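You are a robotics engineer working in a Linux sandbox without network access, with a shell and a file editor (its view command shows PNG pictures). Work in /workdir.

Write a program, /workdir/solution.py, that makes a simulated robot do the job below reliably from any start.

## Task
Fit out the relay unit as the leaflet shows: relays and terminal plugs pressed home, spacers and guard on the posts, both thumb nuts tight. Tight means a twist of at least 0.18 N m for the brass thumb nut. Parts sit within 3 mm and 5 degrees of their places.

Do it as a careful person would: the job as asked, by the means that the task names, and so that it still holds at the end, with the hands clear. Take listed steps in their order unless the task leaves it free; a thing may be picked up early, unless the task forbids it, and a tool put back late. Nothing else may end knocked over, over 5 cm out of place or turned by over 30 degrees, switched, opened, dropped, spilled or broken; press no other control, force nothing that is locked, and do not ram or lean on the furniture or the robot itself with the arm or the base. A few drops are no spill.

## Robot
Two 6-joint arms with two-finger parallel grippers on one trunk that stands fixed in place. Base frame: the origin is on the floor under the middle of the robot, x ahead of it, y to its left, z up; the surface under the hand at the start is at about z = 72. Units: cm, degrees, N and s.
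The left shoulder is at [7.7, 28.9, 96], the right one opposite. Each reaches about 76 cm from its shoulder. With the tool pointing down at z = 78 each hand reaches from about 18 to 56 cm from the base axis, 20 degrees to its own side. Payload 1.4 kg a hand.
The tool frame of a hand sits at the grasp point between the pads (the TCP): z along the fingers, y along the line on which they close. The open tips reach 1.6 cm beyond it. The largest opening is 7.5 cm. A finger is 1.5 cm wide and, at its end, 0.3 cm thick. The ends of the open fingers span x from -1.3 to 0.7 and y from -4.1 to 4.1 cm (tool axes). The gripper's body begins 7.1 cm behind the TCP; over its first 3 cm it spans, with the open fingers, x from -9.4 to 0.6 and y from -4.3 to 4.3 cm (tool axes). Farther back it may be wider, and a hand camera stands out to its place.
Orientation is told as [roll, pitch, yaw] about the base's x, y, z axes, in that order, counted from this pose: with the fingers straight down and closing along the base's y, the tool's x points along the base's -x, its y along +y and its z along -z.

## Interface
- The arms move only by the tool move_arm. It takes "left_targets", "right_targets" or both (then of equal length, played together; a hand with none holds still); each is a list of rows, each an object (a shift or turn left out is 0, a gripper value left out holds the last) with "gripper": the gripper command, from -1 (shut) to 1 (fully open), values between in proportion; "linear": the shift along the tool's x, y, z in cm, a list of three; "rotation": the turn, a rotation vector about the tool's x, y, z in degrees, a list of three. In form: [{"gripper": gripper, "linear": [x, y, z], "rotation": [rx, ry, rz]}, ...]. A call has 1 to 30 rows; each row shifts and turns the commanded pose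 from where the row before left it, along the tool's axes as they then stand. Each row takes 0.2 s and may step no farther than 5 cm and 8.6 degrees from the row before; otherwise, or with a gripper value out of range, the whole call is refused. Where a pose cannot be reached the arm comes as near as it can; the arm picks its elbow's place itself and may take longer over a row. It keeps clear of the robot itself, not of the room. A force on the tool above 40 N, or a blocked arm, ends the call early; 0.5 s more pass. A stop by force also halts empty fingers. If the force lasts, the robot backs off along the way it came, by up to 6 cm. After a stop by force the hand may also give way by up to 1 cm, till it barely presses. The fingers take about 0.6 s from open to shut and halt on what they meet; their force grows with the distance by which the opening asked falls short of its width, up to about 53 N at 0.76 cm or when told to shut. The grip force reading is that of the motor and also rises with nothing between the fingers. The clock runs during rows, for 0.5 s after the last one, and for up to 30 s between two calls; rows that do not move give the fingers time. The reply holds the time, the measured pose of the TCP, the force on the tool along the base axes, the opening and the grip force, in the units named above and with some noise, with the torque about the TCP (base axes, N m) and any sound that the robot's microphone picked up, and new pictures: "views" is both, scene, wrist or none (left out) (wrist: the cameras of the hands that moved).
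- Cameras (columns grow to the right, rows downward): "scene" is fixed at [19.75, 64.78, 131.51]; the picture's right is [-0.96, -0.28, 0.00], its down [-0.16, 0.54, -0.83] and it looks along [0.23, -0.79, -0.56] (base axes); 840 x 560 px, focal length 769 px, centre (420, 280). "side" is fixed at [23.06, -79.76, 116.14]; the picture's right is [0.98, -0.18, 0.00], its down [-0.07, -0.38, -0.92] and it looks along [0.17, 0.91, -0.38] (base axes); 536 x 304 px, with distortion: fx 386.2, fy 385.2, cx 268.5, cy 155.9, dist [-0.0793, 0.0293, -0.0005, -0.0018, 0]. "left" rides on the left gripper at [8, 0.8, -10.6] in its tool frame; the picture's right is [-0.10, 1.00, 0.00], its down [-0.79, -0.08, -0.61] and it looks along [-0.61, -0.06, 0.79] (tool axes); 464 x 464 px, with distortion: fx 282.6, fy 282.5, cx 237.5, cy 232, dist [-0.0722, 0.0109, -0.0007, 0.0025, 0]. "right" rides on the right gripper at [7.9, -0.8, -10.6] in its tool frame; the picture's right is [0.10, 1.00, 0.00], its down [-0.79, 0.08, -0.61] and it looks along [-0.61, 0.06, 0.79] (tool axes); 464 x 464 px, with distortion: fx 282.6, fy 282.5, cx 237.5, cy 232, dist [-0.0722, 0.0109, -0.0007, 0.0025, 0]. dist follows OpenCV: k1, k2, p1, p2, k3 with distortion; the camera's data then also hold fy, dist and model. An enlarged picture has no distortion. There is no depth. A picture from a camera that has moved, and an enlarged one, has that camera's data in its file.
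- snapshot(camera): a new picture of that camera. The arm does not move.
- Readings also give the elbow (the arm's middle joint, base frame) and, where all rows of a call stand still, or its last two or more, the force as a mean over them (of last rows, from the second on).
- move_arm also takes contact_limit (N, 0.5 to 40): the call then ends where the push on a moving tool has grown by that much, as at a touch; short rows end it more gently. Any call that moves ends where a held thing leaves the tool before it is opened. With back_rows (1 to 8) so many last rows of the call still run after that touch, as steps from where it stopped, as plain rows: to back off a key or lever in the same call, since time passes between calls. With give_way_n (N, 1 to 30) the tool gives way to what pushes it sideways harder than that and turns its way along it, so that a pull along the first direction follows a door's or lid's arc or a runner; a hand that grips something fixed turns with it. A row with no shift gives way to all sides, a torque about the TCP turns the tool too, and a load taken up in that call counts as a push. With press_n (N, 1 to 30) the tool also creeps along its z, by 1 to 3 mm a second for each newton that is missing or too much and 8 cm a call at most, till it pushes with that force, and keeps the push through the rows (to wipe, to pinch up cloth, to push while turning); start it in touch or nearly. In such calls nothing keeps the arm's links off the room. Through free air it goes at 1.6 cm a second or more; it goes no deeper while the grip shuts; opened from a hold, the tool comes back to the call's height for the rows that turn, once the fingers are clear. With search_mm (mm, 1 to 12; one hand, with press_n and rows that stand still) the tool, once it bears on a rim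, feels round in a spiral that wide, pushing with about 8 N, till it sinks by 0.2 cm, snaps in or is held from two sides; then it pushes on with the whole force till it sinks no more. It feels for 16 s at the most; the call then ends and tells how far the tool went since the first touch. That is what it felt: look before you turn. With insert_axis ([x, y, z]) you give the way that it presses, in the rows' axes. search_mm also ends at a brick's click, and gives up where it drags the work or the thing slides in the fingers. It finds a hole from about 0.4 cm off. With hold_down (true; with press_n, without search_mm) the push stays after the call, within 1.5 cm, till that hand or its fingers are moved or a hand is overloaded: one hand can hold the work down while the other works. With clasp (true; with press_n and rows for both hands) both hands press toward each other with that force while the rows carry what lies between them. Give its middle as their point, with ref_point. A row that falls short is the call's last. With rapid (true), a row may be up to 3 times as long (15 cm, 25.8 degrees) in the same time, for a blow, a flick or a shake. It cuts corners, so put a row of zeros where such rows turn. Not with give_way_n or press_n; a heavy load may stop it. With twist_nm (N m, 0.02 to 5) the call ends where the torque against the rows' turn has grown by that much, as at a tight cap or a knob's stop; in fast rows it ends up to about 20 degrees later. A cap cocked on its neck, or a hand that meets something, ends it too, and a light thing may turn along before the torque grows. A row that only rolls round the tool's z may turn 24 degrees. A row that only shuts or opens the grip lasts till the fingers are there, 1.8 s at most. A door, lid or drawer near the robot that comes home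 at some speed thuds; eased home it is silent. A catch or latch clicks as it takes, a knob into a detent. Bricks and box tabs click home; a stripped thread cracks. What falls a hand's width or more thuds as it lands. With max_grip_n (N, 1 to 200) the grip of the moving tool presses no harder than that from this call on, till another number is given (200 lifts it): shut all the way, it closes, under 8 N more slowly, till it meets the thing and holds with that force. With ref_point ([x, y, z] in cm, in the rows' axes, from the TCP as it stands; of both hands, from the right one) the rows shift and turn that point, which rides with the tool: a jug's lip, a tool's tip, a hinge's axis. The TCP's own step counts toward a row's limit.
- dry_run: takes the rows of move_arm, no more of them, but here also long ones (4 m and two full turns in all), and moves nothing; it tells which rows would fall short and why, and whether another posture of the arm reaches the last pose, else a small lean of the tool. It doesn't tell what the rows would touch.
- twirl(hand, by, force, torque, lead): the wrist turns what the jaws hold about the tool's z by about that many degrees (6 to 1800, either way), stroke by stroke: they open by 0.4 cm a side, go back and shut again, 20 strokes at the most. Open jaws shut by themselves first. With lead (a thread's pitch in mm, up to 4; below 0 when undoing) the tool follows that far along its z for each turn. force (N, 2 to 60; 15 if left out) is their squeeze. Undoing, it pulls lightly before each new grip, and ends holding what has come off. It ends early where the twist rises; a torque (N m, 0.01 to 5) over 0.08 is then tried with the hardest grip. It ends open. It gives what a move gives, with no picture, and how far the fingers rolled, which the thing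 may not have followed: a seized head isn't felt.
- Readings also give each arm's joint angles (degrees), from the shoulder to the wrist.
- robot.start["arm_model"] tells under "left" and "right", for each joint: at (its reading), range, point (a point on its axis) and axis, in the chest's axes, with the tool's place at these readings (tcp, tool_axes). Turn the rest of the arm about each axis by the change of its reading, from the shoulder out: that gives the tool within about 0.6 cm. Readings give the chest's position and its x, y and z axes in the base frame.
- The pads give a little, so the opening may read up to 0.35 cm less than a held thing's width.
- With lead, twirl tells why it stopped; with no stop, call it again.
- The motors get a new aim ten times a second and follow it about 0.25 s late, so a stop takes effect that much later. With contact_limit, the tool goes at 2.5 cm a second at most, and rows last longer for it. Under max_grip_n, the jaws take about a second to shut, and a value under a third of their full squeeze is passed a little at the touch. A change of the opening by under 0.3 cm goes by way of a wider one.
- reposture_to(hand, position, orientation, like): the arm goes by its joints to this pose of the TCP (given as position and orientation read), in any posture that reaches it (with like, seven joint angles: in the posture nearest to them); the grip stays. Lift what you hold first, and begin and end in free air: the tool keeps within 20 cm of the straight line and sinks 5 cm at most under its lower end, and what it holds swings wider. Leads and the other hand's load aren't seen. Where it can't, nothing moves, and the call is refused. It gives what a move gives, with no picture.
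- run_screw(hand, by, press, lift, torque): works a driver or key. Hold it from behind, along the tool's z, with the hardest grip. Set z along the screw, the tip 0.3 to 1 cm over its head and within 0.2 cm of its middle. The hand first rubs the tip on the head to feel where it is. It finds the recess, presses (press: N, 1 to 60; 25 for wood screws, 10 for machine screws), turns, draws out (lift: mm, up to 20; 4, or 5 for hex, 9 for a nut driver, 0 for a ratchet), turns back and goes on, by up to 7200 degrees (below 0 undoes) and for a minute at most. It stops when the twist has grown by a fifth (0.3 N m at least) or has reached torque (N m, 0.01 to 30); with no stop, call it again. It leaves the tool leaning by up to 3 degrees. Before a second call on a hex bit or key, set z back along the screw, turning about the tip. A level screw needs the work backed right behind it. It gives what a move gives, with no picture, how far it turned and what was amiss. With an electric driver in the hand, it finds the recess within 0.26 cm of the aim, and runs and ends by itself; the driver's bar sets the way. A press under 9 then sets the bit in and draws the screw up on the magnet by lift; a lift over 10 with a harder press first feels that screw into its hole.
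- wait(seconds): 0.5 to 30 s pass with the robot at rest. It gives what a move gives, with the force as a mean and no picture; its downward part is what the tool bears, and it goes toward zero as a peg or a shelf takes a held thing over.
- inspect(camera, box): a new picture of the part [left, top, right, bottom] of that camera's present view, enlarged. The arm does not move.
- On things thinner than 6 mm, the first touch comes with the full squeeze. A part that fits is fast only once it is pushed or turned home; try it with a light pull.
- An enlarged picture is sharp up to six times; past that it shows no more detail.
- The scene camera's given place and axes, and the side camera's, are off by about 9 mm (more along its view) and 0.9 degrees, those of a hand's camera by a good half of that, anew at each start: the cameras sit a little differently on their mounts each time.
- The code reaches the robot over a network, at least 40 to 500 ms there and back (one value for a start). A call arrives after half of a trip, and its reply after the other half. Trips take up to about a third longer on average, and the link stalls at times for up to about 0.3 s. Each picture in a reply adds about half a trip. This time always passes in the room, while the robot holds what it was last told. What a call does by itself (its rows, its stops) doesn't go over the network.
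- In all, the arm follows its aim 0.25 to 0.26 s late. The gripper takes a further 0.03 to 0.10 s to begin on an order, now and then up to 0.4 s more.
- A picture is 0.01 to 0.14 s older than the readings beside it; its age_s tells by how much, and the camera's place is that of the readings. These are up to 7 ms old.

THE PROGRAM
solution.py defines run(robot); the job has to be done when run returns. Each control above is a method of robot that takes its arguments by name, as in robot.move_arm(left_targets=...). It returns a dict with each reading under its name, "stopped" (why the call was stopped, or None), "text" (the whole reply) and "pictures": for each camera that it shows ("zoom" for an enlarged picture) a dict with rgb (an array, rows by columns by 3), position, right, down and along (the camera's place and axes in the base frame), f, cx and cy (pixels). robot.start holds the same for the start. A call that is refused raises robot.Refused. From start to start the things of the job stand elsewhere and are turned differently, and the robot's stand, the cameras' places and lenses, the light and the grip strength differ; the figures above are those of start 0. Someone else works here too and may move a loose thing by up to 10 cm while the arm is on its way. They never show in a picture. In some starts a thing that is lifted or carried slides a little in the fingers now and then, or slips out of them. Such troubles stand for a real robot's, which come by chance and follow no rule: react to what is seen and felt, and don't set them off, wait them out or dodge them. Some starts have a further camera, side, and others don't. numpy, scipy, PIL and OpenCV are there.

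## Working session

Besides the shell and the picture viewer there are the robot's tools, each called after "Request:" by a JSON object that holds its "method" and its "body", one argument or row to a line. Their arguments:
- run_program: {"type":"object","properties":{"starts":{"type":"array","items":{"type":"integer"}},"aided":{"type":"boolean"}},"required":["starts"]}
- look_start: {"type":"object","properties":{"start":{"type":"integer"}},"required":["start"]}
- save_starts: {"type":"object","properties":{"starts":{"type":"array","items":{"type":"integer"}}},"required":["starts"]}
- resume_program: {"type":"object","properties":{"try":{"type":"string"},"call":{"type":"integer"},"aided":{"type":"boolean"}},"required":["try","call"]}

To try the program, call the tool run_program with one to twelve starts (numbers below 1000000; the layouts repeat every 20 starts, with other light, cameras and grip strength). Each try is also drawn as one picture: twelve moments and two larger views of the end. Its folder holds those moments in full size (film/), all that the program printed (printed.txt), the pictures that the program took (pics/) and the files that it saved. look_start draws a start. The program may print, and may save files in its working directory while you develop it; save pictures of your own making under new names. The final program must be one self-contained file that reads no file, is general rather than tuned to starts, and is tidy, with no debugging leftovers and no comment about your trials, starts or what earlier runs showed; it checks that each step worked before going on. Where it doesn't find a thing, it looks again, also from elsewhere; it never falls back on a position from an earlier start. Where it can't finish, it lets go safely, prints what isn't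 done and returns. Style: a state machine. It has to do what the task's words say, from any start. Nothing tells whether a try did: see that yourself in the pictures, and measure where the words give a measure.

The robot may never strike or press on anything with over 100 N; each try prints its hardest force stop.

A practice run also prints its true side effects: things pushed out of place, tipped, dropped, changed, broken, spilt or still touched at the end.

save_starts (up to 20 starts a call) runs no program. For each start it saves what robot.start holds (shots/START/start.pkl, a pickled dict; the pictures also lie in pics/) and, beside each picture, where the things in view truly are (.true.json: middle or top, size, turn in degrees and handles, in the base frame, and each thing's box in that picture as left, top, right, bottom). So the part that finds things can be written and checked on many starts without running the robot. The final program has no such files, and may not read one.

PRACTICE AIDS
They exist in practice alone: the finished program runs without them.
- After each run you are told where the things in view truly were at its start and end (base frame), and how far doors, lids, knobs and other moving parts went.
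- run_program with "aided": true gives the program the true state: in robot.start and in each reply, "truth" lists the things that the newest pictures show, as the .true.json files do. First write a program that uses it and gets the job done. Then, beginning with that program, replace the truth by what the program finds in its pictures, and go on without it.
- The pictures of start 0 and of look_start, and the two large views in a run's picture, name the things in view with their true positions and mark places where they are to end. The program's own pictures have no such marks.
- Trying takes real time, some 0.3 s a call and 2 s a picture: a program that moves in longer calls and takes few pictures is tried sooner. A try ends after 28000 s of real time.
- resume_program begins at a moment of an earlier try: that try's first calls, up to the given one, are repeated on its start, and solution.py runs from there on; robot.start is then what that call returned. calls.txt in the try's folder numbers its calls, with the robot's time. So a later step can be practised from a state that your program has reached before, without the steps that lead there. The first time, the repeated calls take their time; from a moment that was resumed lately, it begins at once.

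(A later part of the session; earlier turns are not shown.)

```bash
cd /workdir; cat src/h_plan.py src/i_hands.py
```

```text
# ------------------------------------------------------------------ planning

class Planner:
    """Chooses the arm and the grasp for a part, and the put-downs that turn it till it can be fitted."""

    GAP = 0.9
    LIFT = 3.0
    PUT_DOWN = 4.0

    def __init__(self, bench, part, seats, aside=False):
        self.bench, self.part, self.kind, self.aside = bench, part, part.kind, aside
        self.space = bench.space(part)
        self.seats = np.concatenate([seat @ self.kind.symmetries for seat in seats])
        self.stations = self.values = None

    def cost(self, arm, poses, grasps, widths, lift=LIFT, seating=False):
        """How awkward it is to hold the part at each pose with each grasp."""
        down = -np.einsum('pj,gj->pg', poses[:, 2, :3], grasps[:, :3, 2])
        level = abs(np.einsum('pj,gj->pg', poses[:, 2, :3], grasps[:, :3, 1]))
        p, g = np.nonzero((down > 0.45) & (level < 0.7))
        tools = poses[p] @ grasps[g]
        room = np.minimum(arm.reach(tools), arm.reach(shift(z=lift) @ tools))
        room[(tools[:, 1, 3] + arm.calibration.origin[1]) * arm.sign < -17] = 0
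        p, g, tools, room = (a[room > 2.5] for a in (p, g, tools, room))
        clear = np.zeros(len(p))
        for width in np.unique(widths[g].round(1)):
            same = np.flatnonzero(widths[g].round(1) == width)
            for batch in np.array_split(same, len(same) // 500 + 1):
                clear[batch] = np.minimum(*(self.space.clearance(arm, tools[batch], width + gap) for gap in (0, self.GAP)))
        lean = np.arcsin(tools[:, 2, 0]) / RAD
        costs = np.full(down.shape, np.inf)
        costs[p, g] = np.where(clear < 0.1, np.inf, 8 / room + 0.05 / (clear ** 2 + 0.01) + 3 * level[p, g] ** 2
                               + (((lean + 25) / 22) ** 2 if seating else ((lean + 10) / 40) ** 2))
        return costs

    def seat_cost(self, arm, grasps, widths):
        return self.cost(arm, self.seats, grasps, widths, self.kind.entry + 1.5, True)

    def spots(self):
        """The clearest places on the board within each arm's easy reach."""
        x0, x1, y0, y1 = BOARD
        grid = np.array([(x, y, BOARD_Z) for x in np.arange(x0 + 3, x1 - 3, 1.0) for y in np.arange(y0 + 3, y1 - 3, 1.0)])
        rings = np.concatenate([circle(0, 0, 0, r, 8 * r) for r in range(1, 8)])
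        around = grid[:, None] + rings
        above_board = self.space.ground(around) - BOARD_Z
        distance = np.broadcast_to(norm(rings), above_board.shape)
        free = np.where(above_board > 0.25, distance, 8).min(1)
        reaches = [abs(norm((grid + arm.calibration.origin - arm.kinematics.base)[:, :2]) - 40) for arm in self.bench.arms]
        merits = [free - 0.15 * reach for reach in reaches + [np.maximum(*reaches)]]
        return np.unique([grid[np.where(free > 2.5, merit, merit - 20).argmax()] for merit in merits], axis=0)

    def explore(self):
        """Finds, for every way to put the part down, the cost of fitting it from there."""
        kind, arms = self.kind, self.bench.arms
        self.stations = np.concatenate([pose(p=spot) @ kind.lying(30) for spot in self.spots()])
        self.holding = np.hstack([self.cost(arm, self.stations, kind.grasps, kind.widths) for arm in arms])
        self.values = np.full(len(self.stations), np.inf)
        for _ in range(3):
            self.values = (self.holding + self.onward()).min(1) + self.PUT_DOWN

    def onward(self):
        """For each arm's grasps, the cost of the rest of the way."""
        if self.values is None:
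            return self.direct + np.tile(self.kind.grasp_costs, 2)
        return np.minimum(self.direct, (self.holding + self.values[:, None]).min(0)) + np.tile(self.kind.grasp_costs, 2)

    def first_grasp(self):
        """The arm, the grasp and its width to pick the part up with; None where there is no way."""
        kind, arms = self.kind, self.bench.arms
        self.direct = np.hstack([self.seat_cost(arm, kind.grasps, kind.widths).min(0) for arm in arms])
        here = np.hstack([self.cost(arm, self.part.T[None], kind.grasps, kind.widths)[0] for arm in arms])
        if self.aside or (here + self.onward()).min() >= here.min() + self.direct.min() + self.PUT_DOWN + 2:
            self.explore()
        total = here + (self.holding.min(0) + np.tile(kind.grasp_costs, 2) if self.aside else self.onward())
        total += np.random.default_rng(self.part.troubles).random(len(total)) * min(self.part.troubles, 3)
        side, g = divmod(total.argmin(), len(kind.grasps))
        self.total = total.min()
        return (arms[side], kind.grasps[g], kind.widths[g]) if np.isfinite(self.total) else None

    def parking_costs(self, arm, grasp, width):
        if self.values is None:
            self.explore()
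        return self.cost(arm, self.stations, grasp[None], np.array([width]))[:, 0] + np.minimum(self.values, 100)

    def parking(self, arm, grasp, width):
        """The best way to put the part down in this grasp; failing any, it goes down as it is held."""
        costs = self.parking_costs(arm, grasp, width)
        if np.isfinite(costs.min()):
            return self.stations[costs.argmin()]
        held = pose(arm.tool[:3, :3] @ grasp[:3, :3].T)
        poses = pose(p=self.spots() - apply(held, self.kind.hull)[:, 2].min() * EZ) @ held
        return poses[arm.reach(poses @ grasp).argmax()]

    def destination(self, arm, grasp, width):
        """Where to take the part in this grasp, and whether that is a seat."""
        costs = self.seat_cost(arm, grasp[None], np.array([width]))[:, 0]
        if self.aside or np.isinf(costs.min()) or (costs.min() > self.direct.min() + self.PUT_DOWN
                                                   and costs.min() > self.parking_costs(arm, grasp, width).min()):
            return self.parking(arm, grasp, width), False
        return self.seats[costs.argmin()], True


# ------------------------------------------------------------ handling parts

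class Handling:
    """One arm at work on one part. The drift is what the calibration is seen to be off by at the unit."""

    def __init__(self, bench, arm, part):
        self.bench, self.arm, self.part, self.kind = bench, arm, part, part.kind
        self.space = bench.space(part)
        self.drift = np.eye(4)

    def above(self, tool, opening, least, load=None):
        """A pose over a tool pose at which the hand and its load are well clear of everything."""
        poses = pose(p=np.outer(least + np.arange(0, 8, 0.5), EZ)) @ tool
        merit = np.minimum(self.space.clearance(self.arm, poses, opening), 1.2) + np.minimum(self.arm.reach(poses) - 2, 0)
        if load is not None:
            merit += np.minimum(self.space.distance(apply(poses, load)).min(-1), 2.0)
        return poses[merit.argmax()]

    def see_unit(self, T):
        """Measures the drift, with the part at about T. Returns an enlarged picture of the part, placed by the unit."""
        arm, bench, shape = self.arm, self.bench, self.kind.shape
        centre = apply(inverse(self.drift) @ T, shape.centre)
        views = [arm.look(), arm.look(centre - 0.6 * EZ, shape.radius + 1.2)]
        cover = views[1].cover.copy()
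        for view in views:
            view.T = self.drift @ view.T
            bench.obstruct(view, self.part, unit_too=False).obstruct(shape, T)
            view.T = inverse(self.drift) @ view.T
        twists = inverse_twists(bench.place) @ arm.calibration.doubt(arm.q) * 1.5
        fit = Fit(bench.unit, views, inverse(self.drift) @ bench.place, bench.place, twists, (10, 6, 4, 3, 2.5))
        if fit.support < 0.65:
            slid = refit(bench.unit, views, bench.place, np.diag([0.7, 0.7, 0.2, 0.4, 0.4, 4]), 8, 100)
            if slid.support > fit.support + 0.05:
                fit = slid
                if fit.support > 0.5 and (np.array(gap(fit.T, bench.place)) > (0.5, 1.5)).any():
                    bench.move_unit(fit.T)
                    self.space = bench.space(self.part)
        say('  unit', apply(bench.place @ inverse(fit.T), centre) - centre, rotation_vector(fit.T), 'sup %.2f match %.2f seen %d' % (fit.support, fit.match, fit.seen), 'pic', views[0].n)
        if fit.support < 0.45:
            raise Setback('the unit is not seen where it stood', survey=True)
        self.drift = bench.place @ inverse(fit.T)
        views[1].T, views[1].cover = self.drift @ views[1].T, cover
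        return bench.obstruct(views[1], self.part)

    def see_seated(self, seat, rise=0.0):
        """How high the part, let go, is seen over its seat; None where it is not seen there."""
        T = self.bench.place @ seat @ shift(z=rise)
        view = self.see_unit(T)
        seat = self.bench.place @ seat
        starts = seat @ shift(z=rise) @ turn(EZ, np.array([0.0, 10, 20] if self.kind.name == 'nut' else [0.0]))
        twists = np.diag([0.05, 0.05, 0.3, 0.7, 0.7, 10 if self.kind.round else 1])
        fit = max((Fit(self.kind.shape, [view], T, T, twists, (14, 8, 4, 3, 2.5)) for T in starts), key=lambda fit: fit.support)
        say('  seated', untwist(inverse(seat) @ fit.T), 'sup %.2f match %.2f' % (fit.support, fit.match), 'pic', view.n)
        return (inverse(seat) @ fit.T)[2, 3] if fit.support > 0.4 and fit.match > 0.3 else None

    def withdraw(self):
        arm = self.arm
        arm.move(shift(z=1.5) @ arm.tool, 0.5)
        arm.move(self.above(arm.tool, arm.width, 1.0))


class Hold(Handling):
    """A part in the fingers, from the grasp to the release. The grasp is the tool's pose in the part's frame."""

    SQUEEZE = 30
    PECKS = 10

    def __init__(self, bench, arm, part, grasp, width):
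        super().__init__(bench, arm, part)
        self.grasp = self.expected = grasp
        self.width, self.shut = width, False

    @property
    def pose(self):
        """Where the held part is."""
        return self.drift @ self.arm.tool @ inverse(self.grasp)

    @property
    def load(self):
        return apply(inverse(self.grasp), np.r_[self.kind.hull, self.kind.shape.spot[:150]])

    @property
    def holding(self):
        return self.shut and self.arm.width > 0.6

    def tool_for(self, T):
        return inverse(self.drift) @ T @ self.grasp

    def go(self, T, pace, **options):
        """Takes the part straight to a pose."""
        if not self.arm.move(self.tool_for(T), pace, **options):
            raise Setback('the hand was stopped with the ' + self.kind.name)
        if self.shut and not self.holding:
            raise Setback('the %s slipped out' % self.kind.name)

    def lower(self, T, heights):
        """Comes down over T by stages, each of which makes up for the last one's miss."""
        for height in heights:
            goal = shift(z=height) @ T
            self.go(goal, 0.25 if gap(goal, self.pose)[0] < 1.6 else 0.7)

    # -- taking and leaving

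    def pick(self):
        arm, part, bench, shape = self.arm, self.part, self.bench, self.kind.shape
        bench.use(arm)
        bench.travel(arm, self.above(part.T @ self.grasp, arm.OPEN, Planner.LIFT), arm.OPEN)
        view = bench.obstruct(arm.look(part.centre, shape.radius + 1), part)
        fit = refit(shape, [view], part.T, spread(part.T, part.centre, np.eye(3), (0.25, 0.25, 0.12), (1.5, 1.5, 4)))
        say('  pick fit', untwist(inverse(part.T) @ fit.T), 'sup %.2f match %.2f' % (fit.support, fit.match), 'pic', view.n)
        if fit.support < 0.4 or fit.match < 0.3:
            raise Setback('the %s is not seen where it was' % self.kind.name)
        part.T = fit.T
        goal = self.tool_for(part.T)
        arm.grip(self.width + Planner.GAP)
        self.lower(part.T, (part.corners[:, 2].max() - apply(goal, 1.6 * EZ)[2] + 0.5, 0.35, 0))
        say('  at grasp', untwist(inverse(goal) @ arm.tool))
        if gap(goal, arm.tool)[0] > 0.4:
            raise Setback('the fingers did not get round the ' + self.kind.name)
        arm.grip(0, max_grip_n=self.SQUEEZE)
        say('  closed', arm.width, self.width)
        if not -0.45 < arm.width - self.width < 0.25:
            raise Setback('the fingers did not close on the ' + self.kind.name)
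        self.shut = True
        self.grasp = self.expected = self.squared(inverse(arm.tool) @ part.T)
        self.go(self.above(arm.tool, self.width, 2.0, self.load) @ inverse(self.grasp), 0.7)
        self.see_part(bench.obstruct(arm.look(apply(self.pose, shape.centre), shape.radius + 1), part))

    def squared(self, inside):
        """The grasp once the pads have centred and squared a part that lay at this pose in the tool frame."""
        centre = apply(inside, self.kind.shape.centre)
        axes = self.kind.grasps[:, :3, 1] @ inside[:3, :3].T
        square = pose(swing(axes[axes[:, 1].argmax()], EY), centre * (1, 0, 1)) @ pose(p=-centre)
        return inverse(square @ inside)

    def see_part(self, view):
        """Measures the grasp, and notes where the part has slid in the fingers."""
        tool = view.T @ inverse(self.arm.calibration.mount)
        T = tool @ inverse(self.expected)
        fit, slid = (refit(self.kind.shape, [view], T, spread(T, apply(tool, PINCH), tool[:3, :3], shifts, turns), rounds)
                     for shifts, turns, rounds in (((0.1, 0.06, 0.1), (0.7, 1.5, 0.7), 6), ((0.45, 0.1, 0.45), (2, 12, 2), 9)))
        say('  in hand', untwist(inverse(tool) @ fit.T @ self.expected), 'sup %.2f match %.2f' % (fit.support, fit.match), '| wide', untwist(inverse(tool) @ slid.T @ self.expected), 'sup %.2f match %.2f' % (slid.support, slid.match), 'pic', view.n)
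        if slid.support > fit.support + 0.06 and slid.match > fit.match - 0.1:
            fit, self.expected = slid, inverse(slid.T) @ tool
        self.grasp = inverse(fit.T) @ tool
        if fit.support < 0.33 or fit.match < 0.2:
            raise Setback('the %s is not seen as it should sit in the fingers' % self.kind.name)

    def carry(self, T):
        """Takes the part to a pose over T, just clear of the work."""
        goal = self.above(self.tool_for(T), self.width, 1.0, self.load)
        self.bench.travel(self.arm, goal, load=self.load, space=self.space)

    def release(self):
        arm = self.arm
        self.part.T = self.pose
        arm.relax()
        arm.grip(arm.width + Planner.GAP)
        self.shut = False
        self.withdraw()

    def put_down(self, T):
        """Sets the part down at T, or lets go as near over it as the hand can get."""
        self.carry(T)
        heights = np.arange(-0.3, 6, 0.1)
        room = self.space.clearance(self.arm, self.tool_for(pose(p=np.outer(heights + 0.3, EZ)) @ T), self.width)
        lowest = heights[np.minimum(room, 0.03).argmax()]
        self.lower(T, (lowest + 1.0, lowest + 0.55))
        self.go(shift(z=lowest) @ T, 0.15, trust=0)
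        self.release()
        self.part.T[2, 3] = T[2, 3]

    # -- fitting

    def measure(self, seat):
        """How far the held part is beside its seat, and how high its highest corner is over its place."""
        self.see_part(self.see_unit(self.pose))
        offset = inverse(self.bench.place @ seat) @ self.pose
        say('  measured', untwist(offset))
        return offset[:2, 3], (apply(offset, self.kind.hull) - self.kind.hull)[:, 2].max()

    def push(self, seat, height, pace):
        """Aims at a height over the seat; where the part is held back, the soft arm presses on it."""
        self.go(self.bench.place @ seat @ shift(z=height), pace, trust=0)
        say('  push %.2f' % height, untwist(inverse(self.bench.place @ seat) @ self.pose), st(self.arm))

    def engage(self, seat):
        """Brings pins and holes together, touching down where they most likely meet till they do."""
        bench, entry = self.bench, self.kind.entry
        self.carry(bench.place @ seat @ shift(z=entry + 0.5))
        self.measure(seat)
        self.lower(bench.place @ seat, [entry + 1.0])
        self.measure(seat)
        offsets = np.stack(np.meshgrid(*[np.linspace(-0.45, 0.45, 31)] * 2), -1)
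        belief = (1 + (norm(offsets) / 0.2) ** 2) ** -3
        for _ in range(self.PECKS):
            best = offsets.reshape(-1, 2)[cv2.GaussianBlur(belief, (0, 0), 2.5).argmax()]
            aim = seat @ shift(*best)
            say(' peck', best)
            self.lower(bench.place @ aim, (entry + 0.7, entry + 0.45))
            self.measure(seat)
            if self.arm.reach(self.tool_for(bench.place @ aim)) < 1 or self.room(bench.place @ seat) < -0.02:
                raise Setback('the %s has slid too far in the fingers' % self.kind.name)
            self.lower(bench.place @ aim, [entry + 0.25])
            self.push(aim, entry - 0.8, 0.1)
            beside, height = self.measure(seat)
            if self.kind.snaps and norm(beside) < 0.18:
                self.push(seat @ shift(*beside), -0.9, 0.2)
                beside, height = self.measure(seat)
            if height < entry - (0.2 if self.kind.snaps else 0.35) and norm(beside) < (0.18 if self.kind.snaps else 0.4):
                return seat @ shift(*beside)
            belief *= 1 - 0.85 * np.exp(-0.5 * (norm(offsets - beside) / 0.08) ** 2)
            self.go(shift(z=1.0) @ self.pose, 0.5)
        raise Setback('the %s did not go onto its seat' % self.kind.name)

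    def room(self, T):
        return self.space.clearance(self.arm, self.tool_for(T), self.width)

    def press_home(self, seat, aim):
        """Presses harder step by step till the part snaps in."""
        for height in (-1.5, -2.1, -2.7, -3.3, -3.9):
            self.push(aim, height, 0.2)
            if 'snap' in self.arm.heard or 'click' in self.arm.heard:
                self.part.fast = True
                break
        self.arm.relax()
        if self.measure(seat)[1] > 0.3 and not self.part.fast:
            raise Setback('the %s did not go home' % self.kind.name)
        self.part.fast = True

    def slide_down(self, seat, aim):
        """Lowers the part along its post, as far as it goes."""
        for height in (-0.3, -1.0):
            self.push(aim, height + self.kind.stop, 0.3)
            if self.measure(seat)[1] < self.kind.stop + 0.3:
                return
        raise Setback('the %s did not go down its post' % self.kind.name)

    def insert(self, seat):
        """Fits the part and lets go. Tells whether it is then seen on its seat."""
        aim = self.engage(seat)
        if self.kind.snaps:
            self.press_home(seat, aim)
        else:
            self.slide_down(seat, aim)
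        self.release()
        height = self.see_seated(seat, self.kind.stop)
        return height is not None and height < self.kind.stop + 0.3


class Screwing(Handling):
    """Turns a nut down its post stroke by stroke, and tightens it."""

    OPENING = 3.6
    STROKE = 120
    TORQUE = 0.36
    PITCH = 0.1

    def __init__(self, bench, part):
        super().__init__(bench, None, part)
        self.height = part.kind.stop
        self.arm, self.grasp, self.first, self.last = self.plan()
        self.angle, self.trim = self.first, np.zeros((2, 3))

    def plan(self):
        """The arm, its grasp, and the first and last angle of a stroke."""
        seat, angles, options = self.bench.place @ self.part.seat, np.arange(-360, 360, 10.0), []
        for arm in self.bench.arms:
            for lean in (0, 5, 10, 15, 20, 25, 30, 35, -10, -20):
                grasp = tool_pose(1.2 * EZ, 0, lean) @ pose(p=-PINCH)
                tools = seat @ turn(EZ, angles) @ grasp
                room = np.minimum(arm.reach(tools), arm.reach(shift(z=3) @ tools))
                room[self.space.clearance(arm, tools, self.OPENING) < 0.03] = 0
                room[self.space.clearance(arm, shift(z=3) @ tools, self.OPENING) < 1.0] = 0
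                room[1:][abs(np.diff(arm.calibration.joints(tools), axis=0)).max(1) > 40] = 0
                for steps in range(4, self.STROKE // 10 + 1, 2):
                    least = np.lib.stride_tricks.sliding_window_view(room, steps + 1).min(1)
                    k = least.argmax()
                    if least[k] > 2:
                        cost = 40 / steps + 8 / least[k] + abs(lean) / 20
                        options.append((cost, arm, grasp, angles[k + steps], angles[k]))
                        say('   option', arm.side, lean, angles[k + steps], angles[k], 'room %.1f cost %.2f' % (least[k], cost)) if steps == 12 else None
        if not options:
            raise Setback('no hand can turn the nut')
        return min(options, key=lambda option: option[0])[1:]

    def tools(self, angles, height):
        """Tool poses round the post, trimmed by what the hand has missed it by at the two ends of a stroke."""
        share = ((self.first - np.asarray(angles)) / (self.first - self.last))[..., None]
        trim = pose(p=self.trim[0] * (1 - share) + self.trim[1] * share)
        return trim @ self.bench.place @ self.part.seat @ shift(z=height) @ turn(EZ, angles) @ self.grasp

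    def swing_to(self, angle, height, step=7.0, **options):
        angles = np.linspace(self.angle, angle, int(abs(angle - self.angle) / step) + 2)[1:]
        arrived = self.arm.follow(self.arm.calibration.joints(self.tools(angles, height)), trust=0, **options)
        self.angle = angle if arrived else angle + (self.nut_pose()[1] - angle + 180) % 360 - 180
        return arrived

    def nut_pose(self):
        """Where the fingers would have the nut, from its seat, and at which angle."""
        offset = inverse(self.bench.place @ self.part.seat) @ self.drift @ self.arm.tool @ inverse(self.grasp)
        return offset[:3, 3], np.arctan2(offset[1, 0], offset[0, 0]) / RAD

    def check(self, end):
        """With the fingers open at one end of the stroke, measures the nut's height and the hand's miss."""
        height = self.see_seated(self.part.seat, self.height)
        if height is not None:
            self.height = 0.3 * self.height + 0.7 * height
        miss = (self.bench.place @ self.part.seat)[:3, :3] @ (self.nut_pose()[0] - self.height * EZ)
        self.trim[end] = np.clip(self.trim[end] - 0.7 * miss, -1, 1)
        say('  check', end, 'height %.2f' % self.height, 'miss', miss, 'trim', self.trim[end])
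        return height is not None, norm(miss)

    def come_in(self):
        """Brings the open fingers round the nut and tries a stroke without it."""
        arm, bench = self.arm, self.bench
        bench.use(arm)
        bench.travel(arm, self.above(self.tools(self.first, self.height), self.OPENING, 2.5), self.OPENING + 0.8)
        height = self.see_seated(self.part.seat, self.height)
        if height is None:
            height = self.see_seated(self.part.seat, 0.1)
        if height is None:
            self.part.seat = None
            raise Setback('the nut is not seen on its post')
        self.height, post = height, (bench.place @ self.part.seat)[:3, 3]
        self.trim[:] = apply(inverse(self.drift), post) - post
        for rise in (1.5, 0.5, 0):
            arm.move(self.tools(self.first, self.height + rise), 0.4)
        self.swing_to(self.last, self.height)
        self.check(1)

    def go_back(self):
        self.swing_to(self.first, self.height)
        for _ in range(3):
            seen, miss = self.check(0)
            if miss < 0.2:
                return seen
            self.swing_to(self.first, self.height)
        raise Setback('the fingers do not get round the nut')

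    def grip(self, force):
        self.arm.grip(0, max_grip_n=force)
        say('  gripped', self.arm.width)
        if not 2.1 < self.arm.width < 2.8:
            raise Setback('the fingers did not close on the nut')

    def torque(self):
        return self.arm.reply[self.arm.side + '_torque'][2]

    def run_down(self):
        """One stroke with a light grip. Tells whether the nut ran freely."""
        self.grip(30)
        press = 0.3 if self.height > self.kind.stop - 0.12 else 0.05
        free = self.swing_to(self.last, self.height - press, 7 if self.height > 0.15 else 4, twist_nm=0.2)
        say('  stroke', free, 'angle %.0f' % self.angle, self.nut_pose(), st(self.arm))
        return free and self.torque() < 0.25

    def tighten(self):
        """One stroke in small steps with a hard grip. Tells whether the nut is tight."""
        self.grip(200)
        readings = [0.0] * 3
        while self.angle > self.last and np.mean(readings[-3:]) < self.TORQUE:
            if not self.swing_to(max(self.angle - (6 if readings[-1] < 0.2 else 2.5), self.last), self.height, 1.5):
                raise Setback('the hand was stopped at the nut')
            readings.append(self.torque())
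        say('  tighten', np.array(readings), 'angle %.0f' % self.angle, self.nut_pose(), st(self.arm))
        return np.mean(readings[-3:]) >= self.TORQUE

    def let_go(self):
        self.arm.relax()
        self.angle += (self.nut_pose()[1] - self.angle + 180) % 360 - 180
        self.arm.grip(self.OPENING)

    def screw(self):
        self.come_in()
        free, unseen = True, 0
        for stroke in range(int(3 * self.kind.stop / self.PITCH * 360 / (self.first - self.last))):
            unseen = 0 if self.go_back() else unseen + 1
            if unseen > 3:
                raise Setback('the nut is not seen on its post')
            if free or self.height > 0.25:
                free, tight = self.run_down(), False
            else:
                tight = self.tighten()
            self.let_go()
            if tight:
                self.withdraw()
                return
            if self.angle < self.last + 10 and stroke % 3 == 0:
                self.swing_to(self.last, self.height)
                self.check(1)
        raise Setback('the nut did not run down')
```

```bash
cd /workdir; cat src/j_job.py; cat dev/hook.py dev/main.py dev/build.py; ls dev runs
```

```text
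# ------------------------------------------------------------------- the job

State = enum.Enum('State', 'PREPARE SURVEY CHOOSE EXAMINE PICK MAKE_ROOM ROUTE PUT_DOWN INSERT SCREW RECOVER FINISH DONE')


class Job:
    """The state machine. Each state is the method of its name, and returns the next state."""

    SURVEYS = 4
    SETBACKS = 12
    PICKS = 14

    def __init__(self, robot):
        self.bench = Bench(robot)
        self.finder = Finder(self.bench)
        self.part = self.planner = self.hold = self.target = self.setback = None
        self.leads, self.in_the_way = [], False
        self.progress()

    def progress(self):
        """Each finished step gives the next one fresh patience."""
        self.surveys = self.setbacks = self.picks = 0

    def run(self):
        state = State.PREPARE
        while state is not State.DONE:
            say('##', state.name, self.part and self.part.kind.name, 'clock %.0f' % max(arm.reply['clock'] for arm in self.bench.arms)) or mark(self, state)
            try:
                state = getattr(self, state.name.lower())()
            except (Setback, self.bench.robot.Refused) as setback:
                say('SETBACK', repr(setback))
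                self.setback, self.setbacks = setback, self.setbacks + 1
                if state is State.FINISH:
                    break
                state = State.RECOVER if self.setbacks < self.SETBACKS else State.FINISH
        self.report()

    def free_seats(self, kind):
        taken = [part.seat[:3, 3] for part in self.bench.parts if part.seat is not None and part.kind is kind]
        return [seat for seat in kind.seats if all(norm(seat[:3, 3] - place) > 1 for place in taken)]

    def next_kind(self):
        return next((kind for kind in self.bench.kinds if self.free_seats(kind)), None)

    def loose(self):
        return [part for part in self.bench.parts if part.seat is None]

    def untightened(self):
        return [part for part in self.bench.parts if part.kind.name == 'nut' and part.seat is not None and not part.fast]

    def seat(self, part, seat):
        part.seat, part.T = seat, self.bench.place @ seat
        self.progress()

    # -- states

    def prepare(self):
        bench, views = self.bench, []
        bench.park(bench.arms[1])
        for arm in bench.arms:
            views += bench.calibrate(arm)
        if not bench.find_leaflet(views):
            raise Setback('the leaflet is not seen')
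        bench.ready = True
        self.finder.list_parts(views)
        return State.CHOOSE

    def survey(self):
        if self.surveys == self.SURVEYS:
            return State.FINISH
        views = self.finder.survey(self.surveys)
        self.surveys += 1
        self.bench.find_unit(views)
        self.leads = self.finder.leads(self.next_kind(), views) if self.next_kind() else []
        self.finder.list_parts(views)
        return State.CHOOSE

    def choose(self):
        self.in_the_way, self.hold = False, None
        if self.untightened():
            self.part = self.untightened()[0]
            return State.SCREW
        kind = self.next_kind()
        if kind is None:
            return State.FINISH
        parts = [part for part in self.loose() if part.kind is kind]
        if not parts and self.leads:
            parts = [self.leads.pop(0)]
            self.bench.parts += parts
        if not parts:
            return State.SURVEY
        hand = (self.bench.active or self.bench.arms[0]).tool[:3, 3]
        self.part = min(parts, key=lambda part: norm(part.centre - hand) + 40 * part.troubles)
        return State.EXAMINE

    def examine(self):
        bench, part, kind = self.bench, self.part, self.part.kind
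        if not self.finder.examine(part):
            bench.parts.remove(part)
            return State.CHOOSE if self.leads else State.SURVEY
        self.leads = []
        for seat in self.free_seats(kind):
            distance, angle = kind.gap(part.T, bench.place @ seat @ shift(z=kind.stop / 2))
            if distance < 0.4 + kind.stop / 2 and angle < 8 and (part.fast or not kind.snaps):
                self.seat(part, seat)
                return State.CHOOSE
        return State.PICK

    def pick(self):
        bench, part = self.bench, self.part
        self.picks += 1
        if self.picks > self.PICKS:
            return State.FINISH
        self.planner = Planner(bench, part, [bench.place @ seat for seat in self.free_seats(part.kind)], self.in_the_way)
        choice = self.planner.first_grasp()
        if choice is None:
            return State.MAKE_ROOM
        say('  plan', choice[0].side, 'width %.1f total %.1f' % (choice[2], self.planner.total), 'tool', rotation_vector(part.T @ choice[1] @ pose(POINTING_DOWN)), 'at', part.centre)
        self.hold = Hold(bench, choice[0], part, *choice[1:])
        self.hold.pick()
        return State.ROUTE

    def make_room(self):
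        """No grasp is clear: looks at the nearest neighbour, and if that does not help, moves it."""
        part = self.part
        part.troubles += 1
        near = [other for other in self.loose() if other is not part and norm(other.centre - part.centre) < 4 + other.kind.shape.radius + part.kind.shape.radius]
        if not near or self.in_the_way:
            return State.CHOOSE
        rough = [other for other in near if other.rough]
        for other in rough:
            if not self.finder.examine(other):
                self.bench.parts.remove(other)
        if not rough:
            self.part = min(near, key=lambda other: norm(other.centre - part.centre) + 3 * other.troubles)
            self.in_the_way = True
        return State.PICK

    def route(self):
        hold = self.hold
        self.target, seating = self.planner.destination(hold.arm, hold.grasp, hold.width)
        say('  route', seating, untwist(self.target), 'tool', rotation_vector(self.target @ hold.grasp @ pose(POINTING_DOWN)))
        return State.INSERT if seating else State.PUT_DOWN

    def put_down(self):
        self.hold.put_down(self.target)
        self.hold = None
        return State.CHOOSE if self.in_the_way else State.EXAMINE

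    def insert(self):
        seat = inverse(self.bench.place) @ self.target
        if not self.hold.insert(seat):
            return State.EXAMINE
        self.seat(self.part, seat)
        return State.CHOOSE

    def screw(self):
        Screwing(self.bench, self.part).screw()
        self.part.fast = True
        self.progress()
        return State.CHOOSE

    def recover(self):
        """Gets the hand clear, sets down what it holds, and looks again."""
        bench, hold = self.bench, self.hold
        if not bench.ready:
            return State.PREPARE
        if self.part:
            self.part.troubles += 1
        if hold and hold.holding and not self.part.fast:
            hold.withdraw()
            self.target = self.planner.parking(hold.arm, hold.grasp, hold.width)
            self.hold.put_down(self.target)
        elif hold and hold.shut and not hold.holding:
            bench.parts.remove(self.part)
            self.hold = None
            bench.back_off()
            return State.SURVEY
        else:
            bench.back_off()
        self.hold = None
        return State.SURVEY if getattr(self.setback, 'survey', False) else State.CHOOSE

    def finish(self):
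        bench, hold = self.bench, self.hold
        if hold and hold.holding and not self.part.fast:
            hold.withdraw()
            hold.put_down(self.planner.parking(hold.arm, hold.grasp, hold.width))
        bench.back_off()
        for arm in bench.arms:
            bench.park(arm)
        return State.DONE

    def report(self):
        missing = ['%d %s not fitted' % (len(self.free_seats(kind)), kind.name) for kind in self.bench.kinds if self.free_seats(kind)]
        missing += ['a nut is not tight' for _ in self.untightened()]
        print('Not done: ' + ', '.join(missing) if missing else 'The relay unit is fitted out.')


def run(robot):
    Job(robot).run()
import pickle,time,zlib
np.set_printoptions(precision=2,suppress=True,linewidth=220,formatter={'float':lambda x:f'{x:.2f}'})
LOG=open('log.pkl','ab');TXT=open('out.txt','a')
def say(*a): print(*a,file=TXT,flush=True)
def keep(**k): pickle.dump(k,LOG);LOG.flush()
_look=Arm.look;NPIC=[0]
def look(self,point=None,radius=None):
    v=_look(self,point,radius);v.n=NPIC[0];NPIC[0]+=1
    keep(kind='pic',n=v.n,side=self.side,png=cv2.imencode('.png',v.rgb)[1],f=v.f,c=v.c,T=v.T,grey=v.grey,q=self.q,tool=self.tool,width=self.width,point=point,truth=self.reply.get('truth'))
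    return v
Arm.look=look
_sight=Bench.sight_unit
def sight(self,arm,view,start=None):
    T0=view.T;t=time.process_time();f=_sight(self,arm,view,start)
    if f is None: say('pic',view.n,'UNIT NOT SEEN')
    else:
        say('pic',view.n,arm.side,'unit',untwist(f.T),'sup %.2f match %.2f seen %d surprise %.1f'%(f.support,f.match,f.seen,f.surprise),'cpu %.2f'%(time.process_time()-t))
        keep(kind='unit',n=view.n,side=arm.side,q=arm.q,camera=view.T,information=f.information)
    return f
Bench.sight_unit=sight
_mount=Arm.find_mount
def mount_(self,views):
    m=self.calibration.mount;ok=_mount(self,views);say('mount',ok,untwist(inverse(m)@self.calibration.mount),'x',self.calibration.x[:18]);keep(kind='mount',side=self.side,nominal=m,mount=self.calibration.mount);return ok
Arm.find_mount=mount_

def scene(b,arm,point,r=3.5,cam='scene'):
    p=SCENE[cam];T=pose(np.array([p['right'],p['down'],p['along']]).T,p['position'])
    X=apply(inverse(T),point+arm.calibration.origin);u=X[:2]/X[2]*p['f']+(p['cx'],p['cy']);h=r/X[2]*p['f']+18
    z=b.robot.inspect(camera=cam,box=[int(u[0]-h),int(u[1]-h),int(u[0]+h),int(u[1]+h)])['pictures']['zoom']
    keep(kind='scene',n=NPIC[0],png=cv2.imencode('.png',z['rgb'])[1]);say('scene pic',NPIC[0]);NPIC[0]+=1
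import re,os
SCENE={}
def st(arm):
    t=' '.join(l for l in arm.reply['text'].split('\n') if not l.startswith(('left_','right_','chest','clock','truth')))
    t=re.sub(r"(left|right) joints allow[^]]*\]",'',t)
    return f"F {np.array(arm.reply[arm.side+'_ft_force'])} M {np.array(arm.reply[arm.side+'_torque'])} w {arm.width} "+t[:420]
class Counted:
    def __init__(s,robot,n=0): s.r=robot;s.n=n;s.start=robot.start;s.Refused=robot.Refused
    def __getattr__(s,k):
        if k.startswith('__') or k=='r': raise AttributeError(k)
        f=getattr(s.r,k)
        def g(**a):
            s.n+=1;return f(**a)
        return g
    def __getstate__(s): return {'n':s.n}
class Pk(pickle.Pickler):
    def reducer_override(s,o):
        if isinstance(o,type) and o.__name__ in globals() and globals()[o.__name__] is o and o.__module__!='builtins' and not o.__module__.startswith('scipy'): return (eval,('__import__("builtins").SOL[%r]'%o.__name__,))
        return NotImplemented
import builtins;builtins.SOL=globals()
def checkpoint(robot,state,tag):
    with open(f'cp{robot.n}.pkl','wb') as f: Pk(f).dump((robot,state,SCENE,NPIC[0]))
    say('checkpoint',robot.n,tag)
def restore(robot,path):
    c,state,sc,n=pickle.load(open(path,'rb'));c.__init__(robot,c.n);SCENE.update(sc);NPIC[0]=n;return c,state
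def begin(robot):
    keep(kind='start',start={k:v for k,v in robot.start.items() if k!='pictures'})
    SCENE.update({k:{a:x for a,x in p.items() if a!='rgb'} for k,p in robot.start['pictures'].items()});return Counted(robot)

_send=Arm.send
def send_(self,rows,**o):
    g,l=self.goal,self.lead;ok=_send(self,rows,**o);r=self.reply
    keep(kind='move',side=self.side,rows=rows,options=o,goal=g,lead=l,q=self.q,F=r[self.side+'_ft_force'],M=r[self.side+'_torque'],ok=ok,width=self.width,heard=self.heard,clock=r['clock'],ff=r[self.side+'_finger_force'])
    return ok
Arm.send=send_
Space.__getstate__=lambda s:{'z':zlib.compress(pickle.dumps(s.__dict__),1)}
Space.__setstate__=lambda s,d:s.__dict__.update(pickle.loads(zlib.decompress(d['z'])))
def mark(job,state):
    if state.name in('CHOOSE','SURVEY','INSERT','SCREW','RECOVER') and not os.environ.get('NOCP'): checkpoint(job.bench.robot,(job,state.name),state.name)
def run(robot):
    import traceback
    try: Job(begin(robot)).run()
    except Exception: say(traceback.format_exc());raise
import glob,sys,os,re
os.chdir('/workdir')
src=''.join(open(f).read() for f in sorted(glob.glob('src/*.py')))
open('dev/core.py','w').write(src)
if 'final' in sys.argv:
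    open('solution.py','w').write(re.sub(r'(?m)^ *say\(.*\n','',src))
elif len(sys.argv)>1:
    open('solution.py','w').write(src+''.join('\n\n'+open(f).read() for f in sys.argv[1:]))
dev:
__pycache__
a.txt
arm19.pkl
b.txt
ba.py
brd.py
build.py
cal1.py
cal2.py
cal3.py
cal3b.py
cal4.py
cal5.py
col1.py
core.py
core0.py
dv.py
ef.py
exp1.py
exp2.py
exp3.py
exp4.py
exp5.py
exp6.py
f1.py
f2.py
f3.py
f4.py
g1.py
hook.py
kin.py
main.py
mf.py
mont.py
mounts.pkl
mp.py
mu.py
ortho.py
rb.py
sc.py
show.py
sv.py
t1.py
t10.py
t11.py
t12.py
t13.py
t14.py
t15.py
t16.py
t17.py
t18.py
t19.py
t2.py
t3.py
t4.py
t5.py
t6.py
t7.py
t8.py
t9.py
t9b.py
truth.py
unit.pkl

runs:
002_start0
003_start0
004_start19
005_start10
005_start7
006_start19
006_start7
007_start19
008_start19
009_start6
010_start100
010_start101
010_start103
010_start104
010_start105
010_start107
010_start108
010_start109
010_start110
010_start111
010_start112
010_start114
011_start0
011_start2
012_start19
012_start2
013_start13
013_start2
014_start3
014_start5
014_start6
015_start5
016_start5
017_start0
017_start5
```

```bash
cd /workdir; cat dev/show.py dev/dv.py; grep -n "^##\|SETBACK" runs/017_start5/out.txt | cut -c1-110 | head -120
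```

```text
from dv import *
import sys
run=glob.glob('../runs/'+sys.argv[1])[0];want=[]
for a in sys.argv[2].split(','):
    want+=list(range(int(a.split('-')[0]),int(a.split('-')[-1])+1))
P={l['n']:l for l in load(run) if 'png' in l};want=[n for n in want if n in P]
cols=int(sys.argv[3]) if len(sys.argv)>3 else min(4,len(want));size=int(sys.argv[4]) if len(sys.argv)>4 else 400
sheet([cv2.imdecode(P[n]['png'],1)[:,:,::-1].copy() for n in want],cols,size,labels=want)
from core import *
import pickle,time,json,glob
np.set_printoptions(precision=2,suppress=True,linewidth=220,formatter={'float':lambda x:f'{x:.2f}'})
def draw(shape,view,T,im=None,col=(0,0,255),k=1):
    if im is None: im=cv2.resize(view.rgb[:,:,::-1],None,fx=k,fy=k,interpolation=cv2.INTER_CUBIC)
    f=Fit.__new__(Fit);f.T=T;p=f.pair(shape,view,2)
    if p:
        for u in (view.pixels(apply(T,p[0]))+0.5)*k: cv2.rectangle(im,(int(u[0]),int(u[1])),(int(u[0])+1,int(u[1])+1),col,-1)
    return im
def sheet(ims,cols,size,out='/workdir/view/a.png',labels=None):
    ims=[cv2.resize(i,(size,int(size*i.shape[0]/i.shape[1])),interpolation=cv2.INTER_AREA) for i in ims]
    for i,l in zip(ims,labels or []):
        for n,t in enumerate(str(l).split('\n')): cv2.putText(i,t,(2,12+13*n),0,0.42,(0,0,0),3);cv2.putText(i,t,(2,12+13*n),0,0.42,(255,255,255),1)
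    h=max(i.shape[0] for i in ims);ims=[np.pad(i,((0,h-i.shape[0]),(0,0),(0,0))) for i in ims]
    while len(ims)%cols: ims.append(ims[0]*0)
    cv2.imwrite(out,np.vstack([np.hstack(ims[i:i+cols]) for i in range(0,len(ims),cols)]))
def camera_pose(p): return pose(Rotation.from_matrix(np.array([p['right'],p['down'],p['along']]).T).as_matrix(),p['position'])
def read_pose(r,side): return pose(Rotation.from_euler('xyz',r[side+'_orientation'],degrees=True).as_matrix()@POINTING_DOWN,r[side+'_position'])
def load(run):
    out=[]
    with open(f'{run}/log.pkl','rb') as f:
        while True:
            try: out.append(pickle.load(f))
            except EOFError: return out
def view_of(l,T=None):
    v=View(dict(rgb=cv2.imdecode(l['png'],1),f=l['f'],cx=l['c'][0]+.5,cy=l['c'][1]+.5),l['T'] if T is None else T,l['grey']);v.n=l['n'];return v
1:## PREPARE None clock 0
30:## CHOOSE None clock 47
32:## EXAMINE relay clock 47
34:## PICK relay clock 60
40:## ROUTE relay clock 72
42:## INSERT relay clock 72
71:## CHOOSE relay clock 104
73:## EXAMINE relay clock 104
75:## PICK relay clock 111
81:## ROUTE relay clock 127
83:## INSERT relay clock 127
124:## CHOOSE relay clock 174
126:## EXAMINE relay clock 174
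128:## PICK relay clock 182
134:## ROUTE relay clock 197
136:## INSERT relay clock 197
256:SETBACK Setback('the relay did not go onto its seat')
257:## RECOVER relay clock 325
259:## CHOOSE relay clock 342
261:## EXAMINE relay clock 342
263:## PICK relay clock 348
269:## ROUTE relay clock 369
271:## INSERT relay clock 369
395:SETBACK Setback('the relay did not go onto its seat')
396:## RECOVER relay clock 499
398:## CHOOSE relay clock 516
400:## EXAMINE relay clock 516
402:## PICK relay clock 522
408:## ROUTE relay clock 536
410:## INSERT relay clock 536
440:## CHOOSE relay clock 569
442:## EXAMINE orange plug clock 569
444:## PICK orange plug clock 576
450:## ROUTE orange plug clock 601
452:## INSERT orange plug clock 601
487:SETBACK Setback('the orange plug is not seen as it should sit in the fingers')
488:## RECOVER orange plug clock 640
490:## CHOOSE orange plug clock 658
492:## EXAMINE orange plug clock 658
495:## PICK orange plug clock 669
501:## ROUTE orange plug clock 686
503:## INSERT orange plug clock 686
530:## CHOOSE orange plug clock 714
532:## EXAMINE green plug clock 714
534:## PICK green plug clock 729
540:## ROUTE green plug clock 744
542:## PUT_DOWN green plug clock 744
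543:## EXAMINE green plug clock 759
545:## PICK green plug clock 765
551:## ROUTE green plug clock 789
553:## INSERT green plug clock 789
593:## CHOOSE green plug clock 834
595:## EXAMINE blue plug clock 834
597:## PICK blue plug clock 841
603:## ROUTE blue plug clock 855
605:## INSERT blue plug clock 855
634:## CHOOSE blue plug clock 889
636:## EXAMINE spacer clock 889
638:## PICK spacer clock 896
644:## ROUTE spacer clock 913
646:## INSERT spacer clock 913
676:## CHOOSE spacer clock 1004
678:## EXAMINE spacer clock 1004
680:## PICK spacer clock 1012
686:## ROUTE spacer clock 1028
688:## INSERT spacer clock 1028
690:SETBACK Setback('the left arm was held up on its way')
691:## RECOVER spacer clock 1033
693:## CHOOSE spacer clock 1052
695:## EXAMINE spacer clock 1052
697:## PICK spacer clock 1058
703:## ROUTE spacer clock 1083
705:## INSERT spacer clock 1083
727:## CHOOSE spacer clock 1134
729:## SURVEY spacer clock 1134
736:## CHOOSE spacer clock 1169
738:## EXAMINE spacer clock 1169
740:## CHOOSE spacer clock 1180
742:## SURVEY spacer clock 1180
749:## CHOOSE spacer clock 1215
751:## EXAMINE spacer clock 1215
753:## PICK spacer clock 1224
754:## MAKE_ROOM spacer clock 1224
755:## CHOOSE spacer clock 1224
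757:## EXAMINE spacer clock 1224
760:## SURVEY spacer clock 1237
767:## CHOOSE spacer clock 1271
769:## EXAMINE spacer clock 1271
772:## CHOOSE spacer clock 1293
774:## EXAMINE guard clock 1293
776:## PICK guard clock 1302
782:## ROUTE guard clock 1325
784:## INSERT guard clock 1325
840:SETBACK Setback('the guard did not go down its post')
841:## RECOVER guard clock 1383
843:## CHOOSE guard clock 1401
845:## EXAMINE guard clock 1401
847:## PICK guard clock 1406
853:## ROUTE guard clock 1429
855:## PUT_DOWN guard clock 1429
856:## EXAMINE guard clock 1446
858:## PICK guard clock 1455
864:## ROUTE guard clock 1476
866:## INSERT guard clock 1476
954:SETBACK Setback('the guard did not go onto its seat')
955:## RECOVER guard clock 1580
957:## CHOOSE guard clock 1598
959:## EXAMINE guard clock 1598
961:## PICK guard clock 1605
967:## ROUTE guard clock 1618
969:## INSERT guard clock 1618
999:## CHOOSE guard clock 1651
1001:## EXAMINE nut clock 1651
1003:## PICK nut clock 1658
1009:## ROUTE nut clock 1674
1011:## PUT_DOWN nut clock 1674
1012:## EXAMINE nut clock 1687
1014:## PICK nut clock 1694
1020:## ROUTE nut clock 1707
1022:## INSERT nut clock 1707
```

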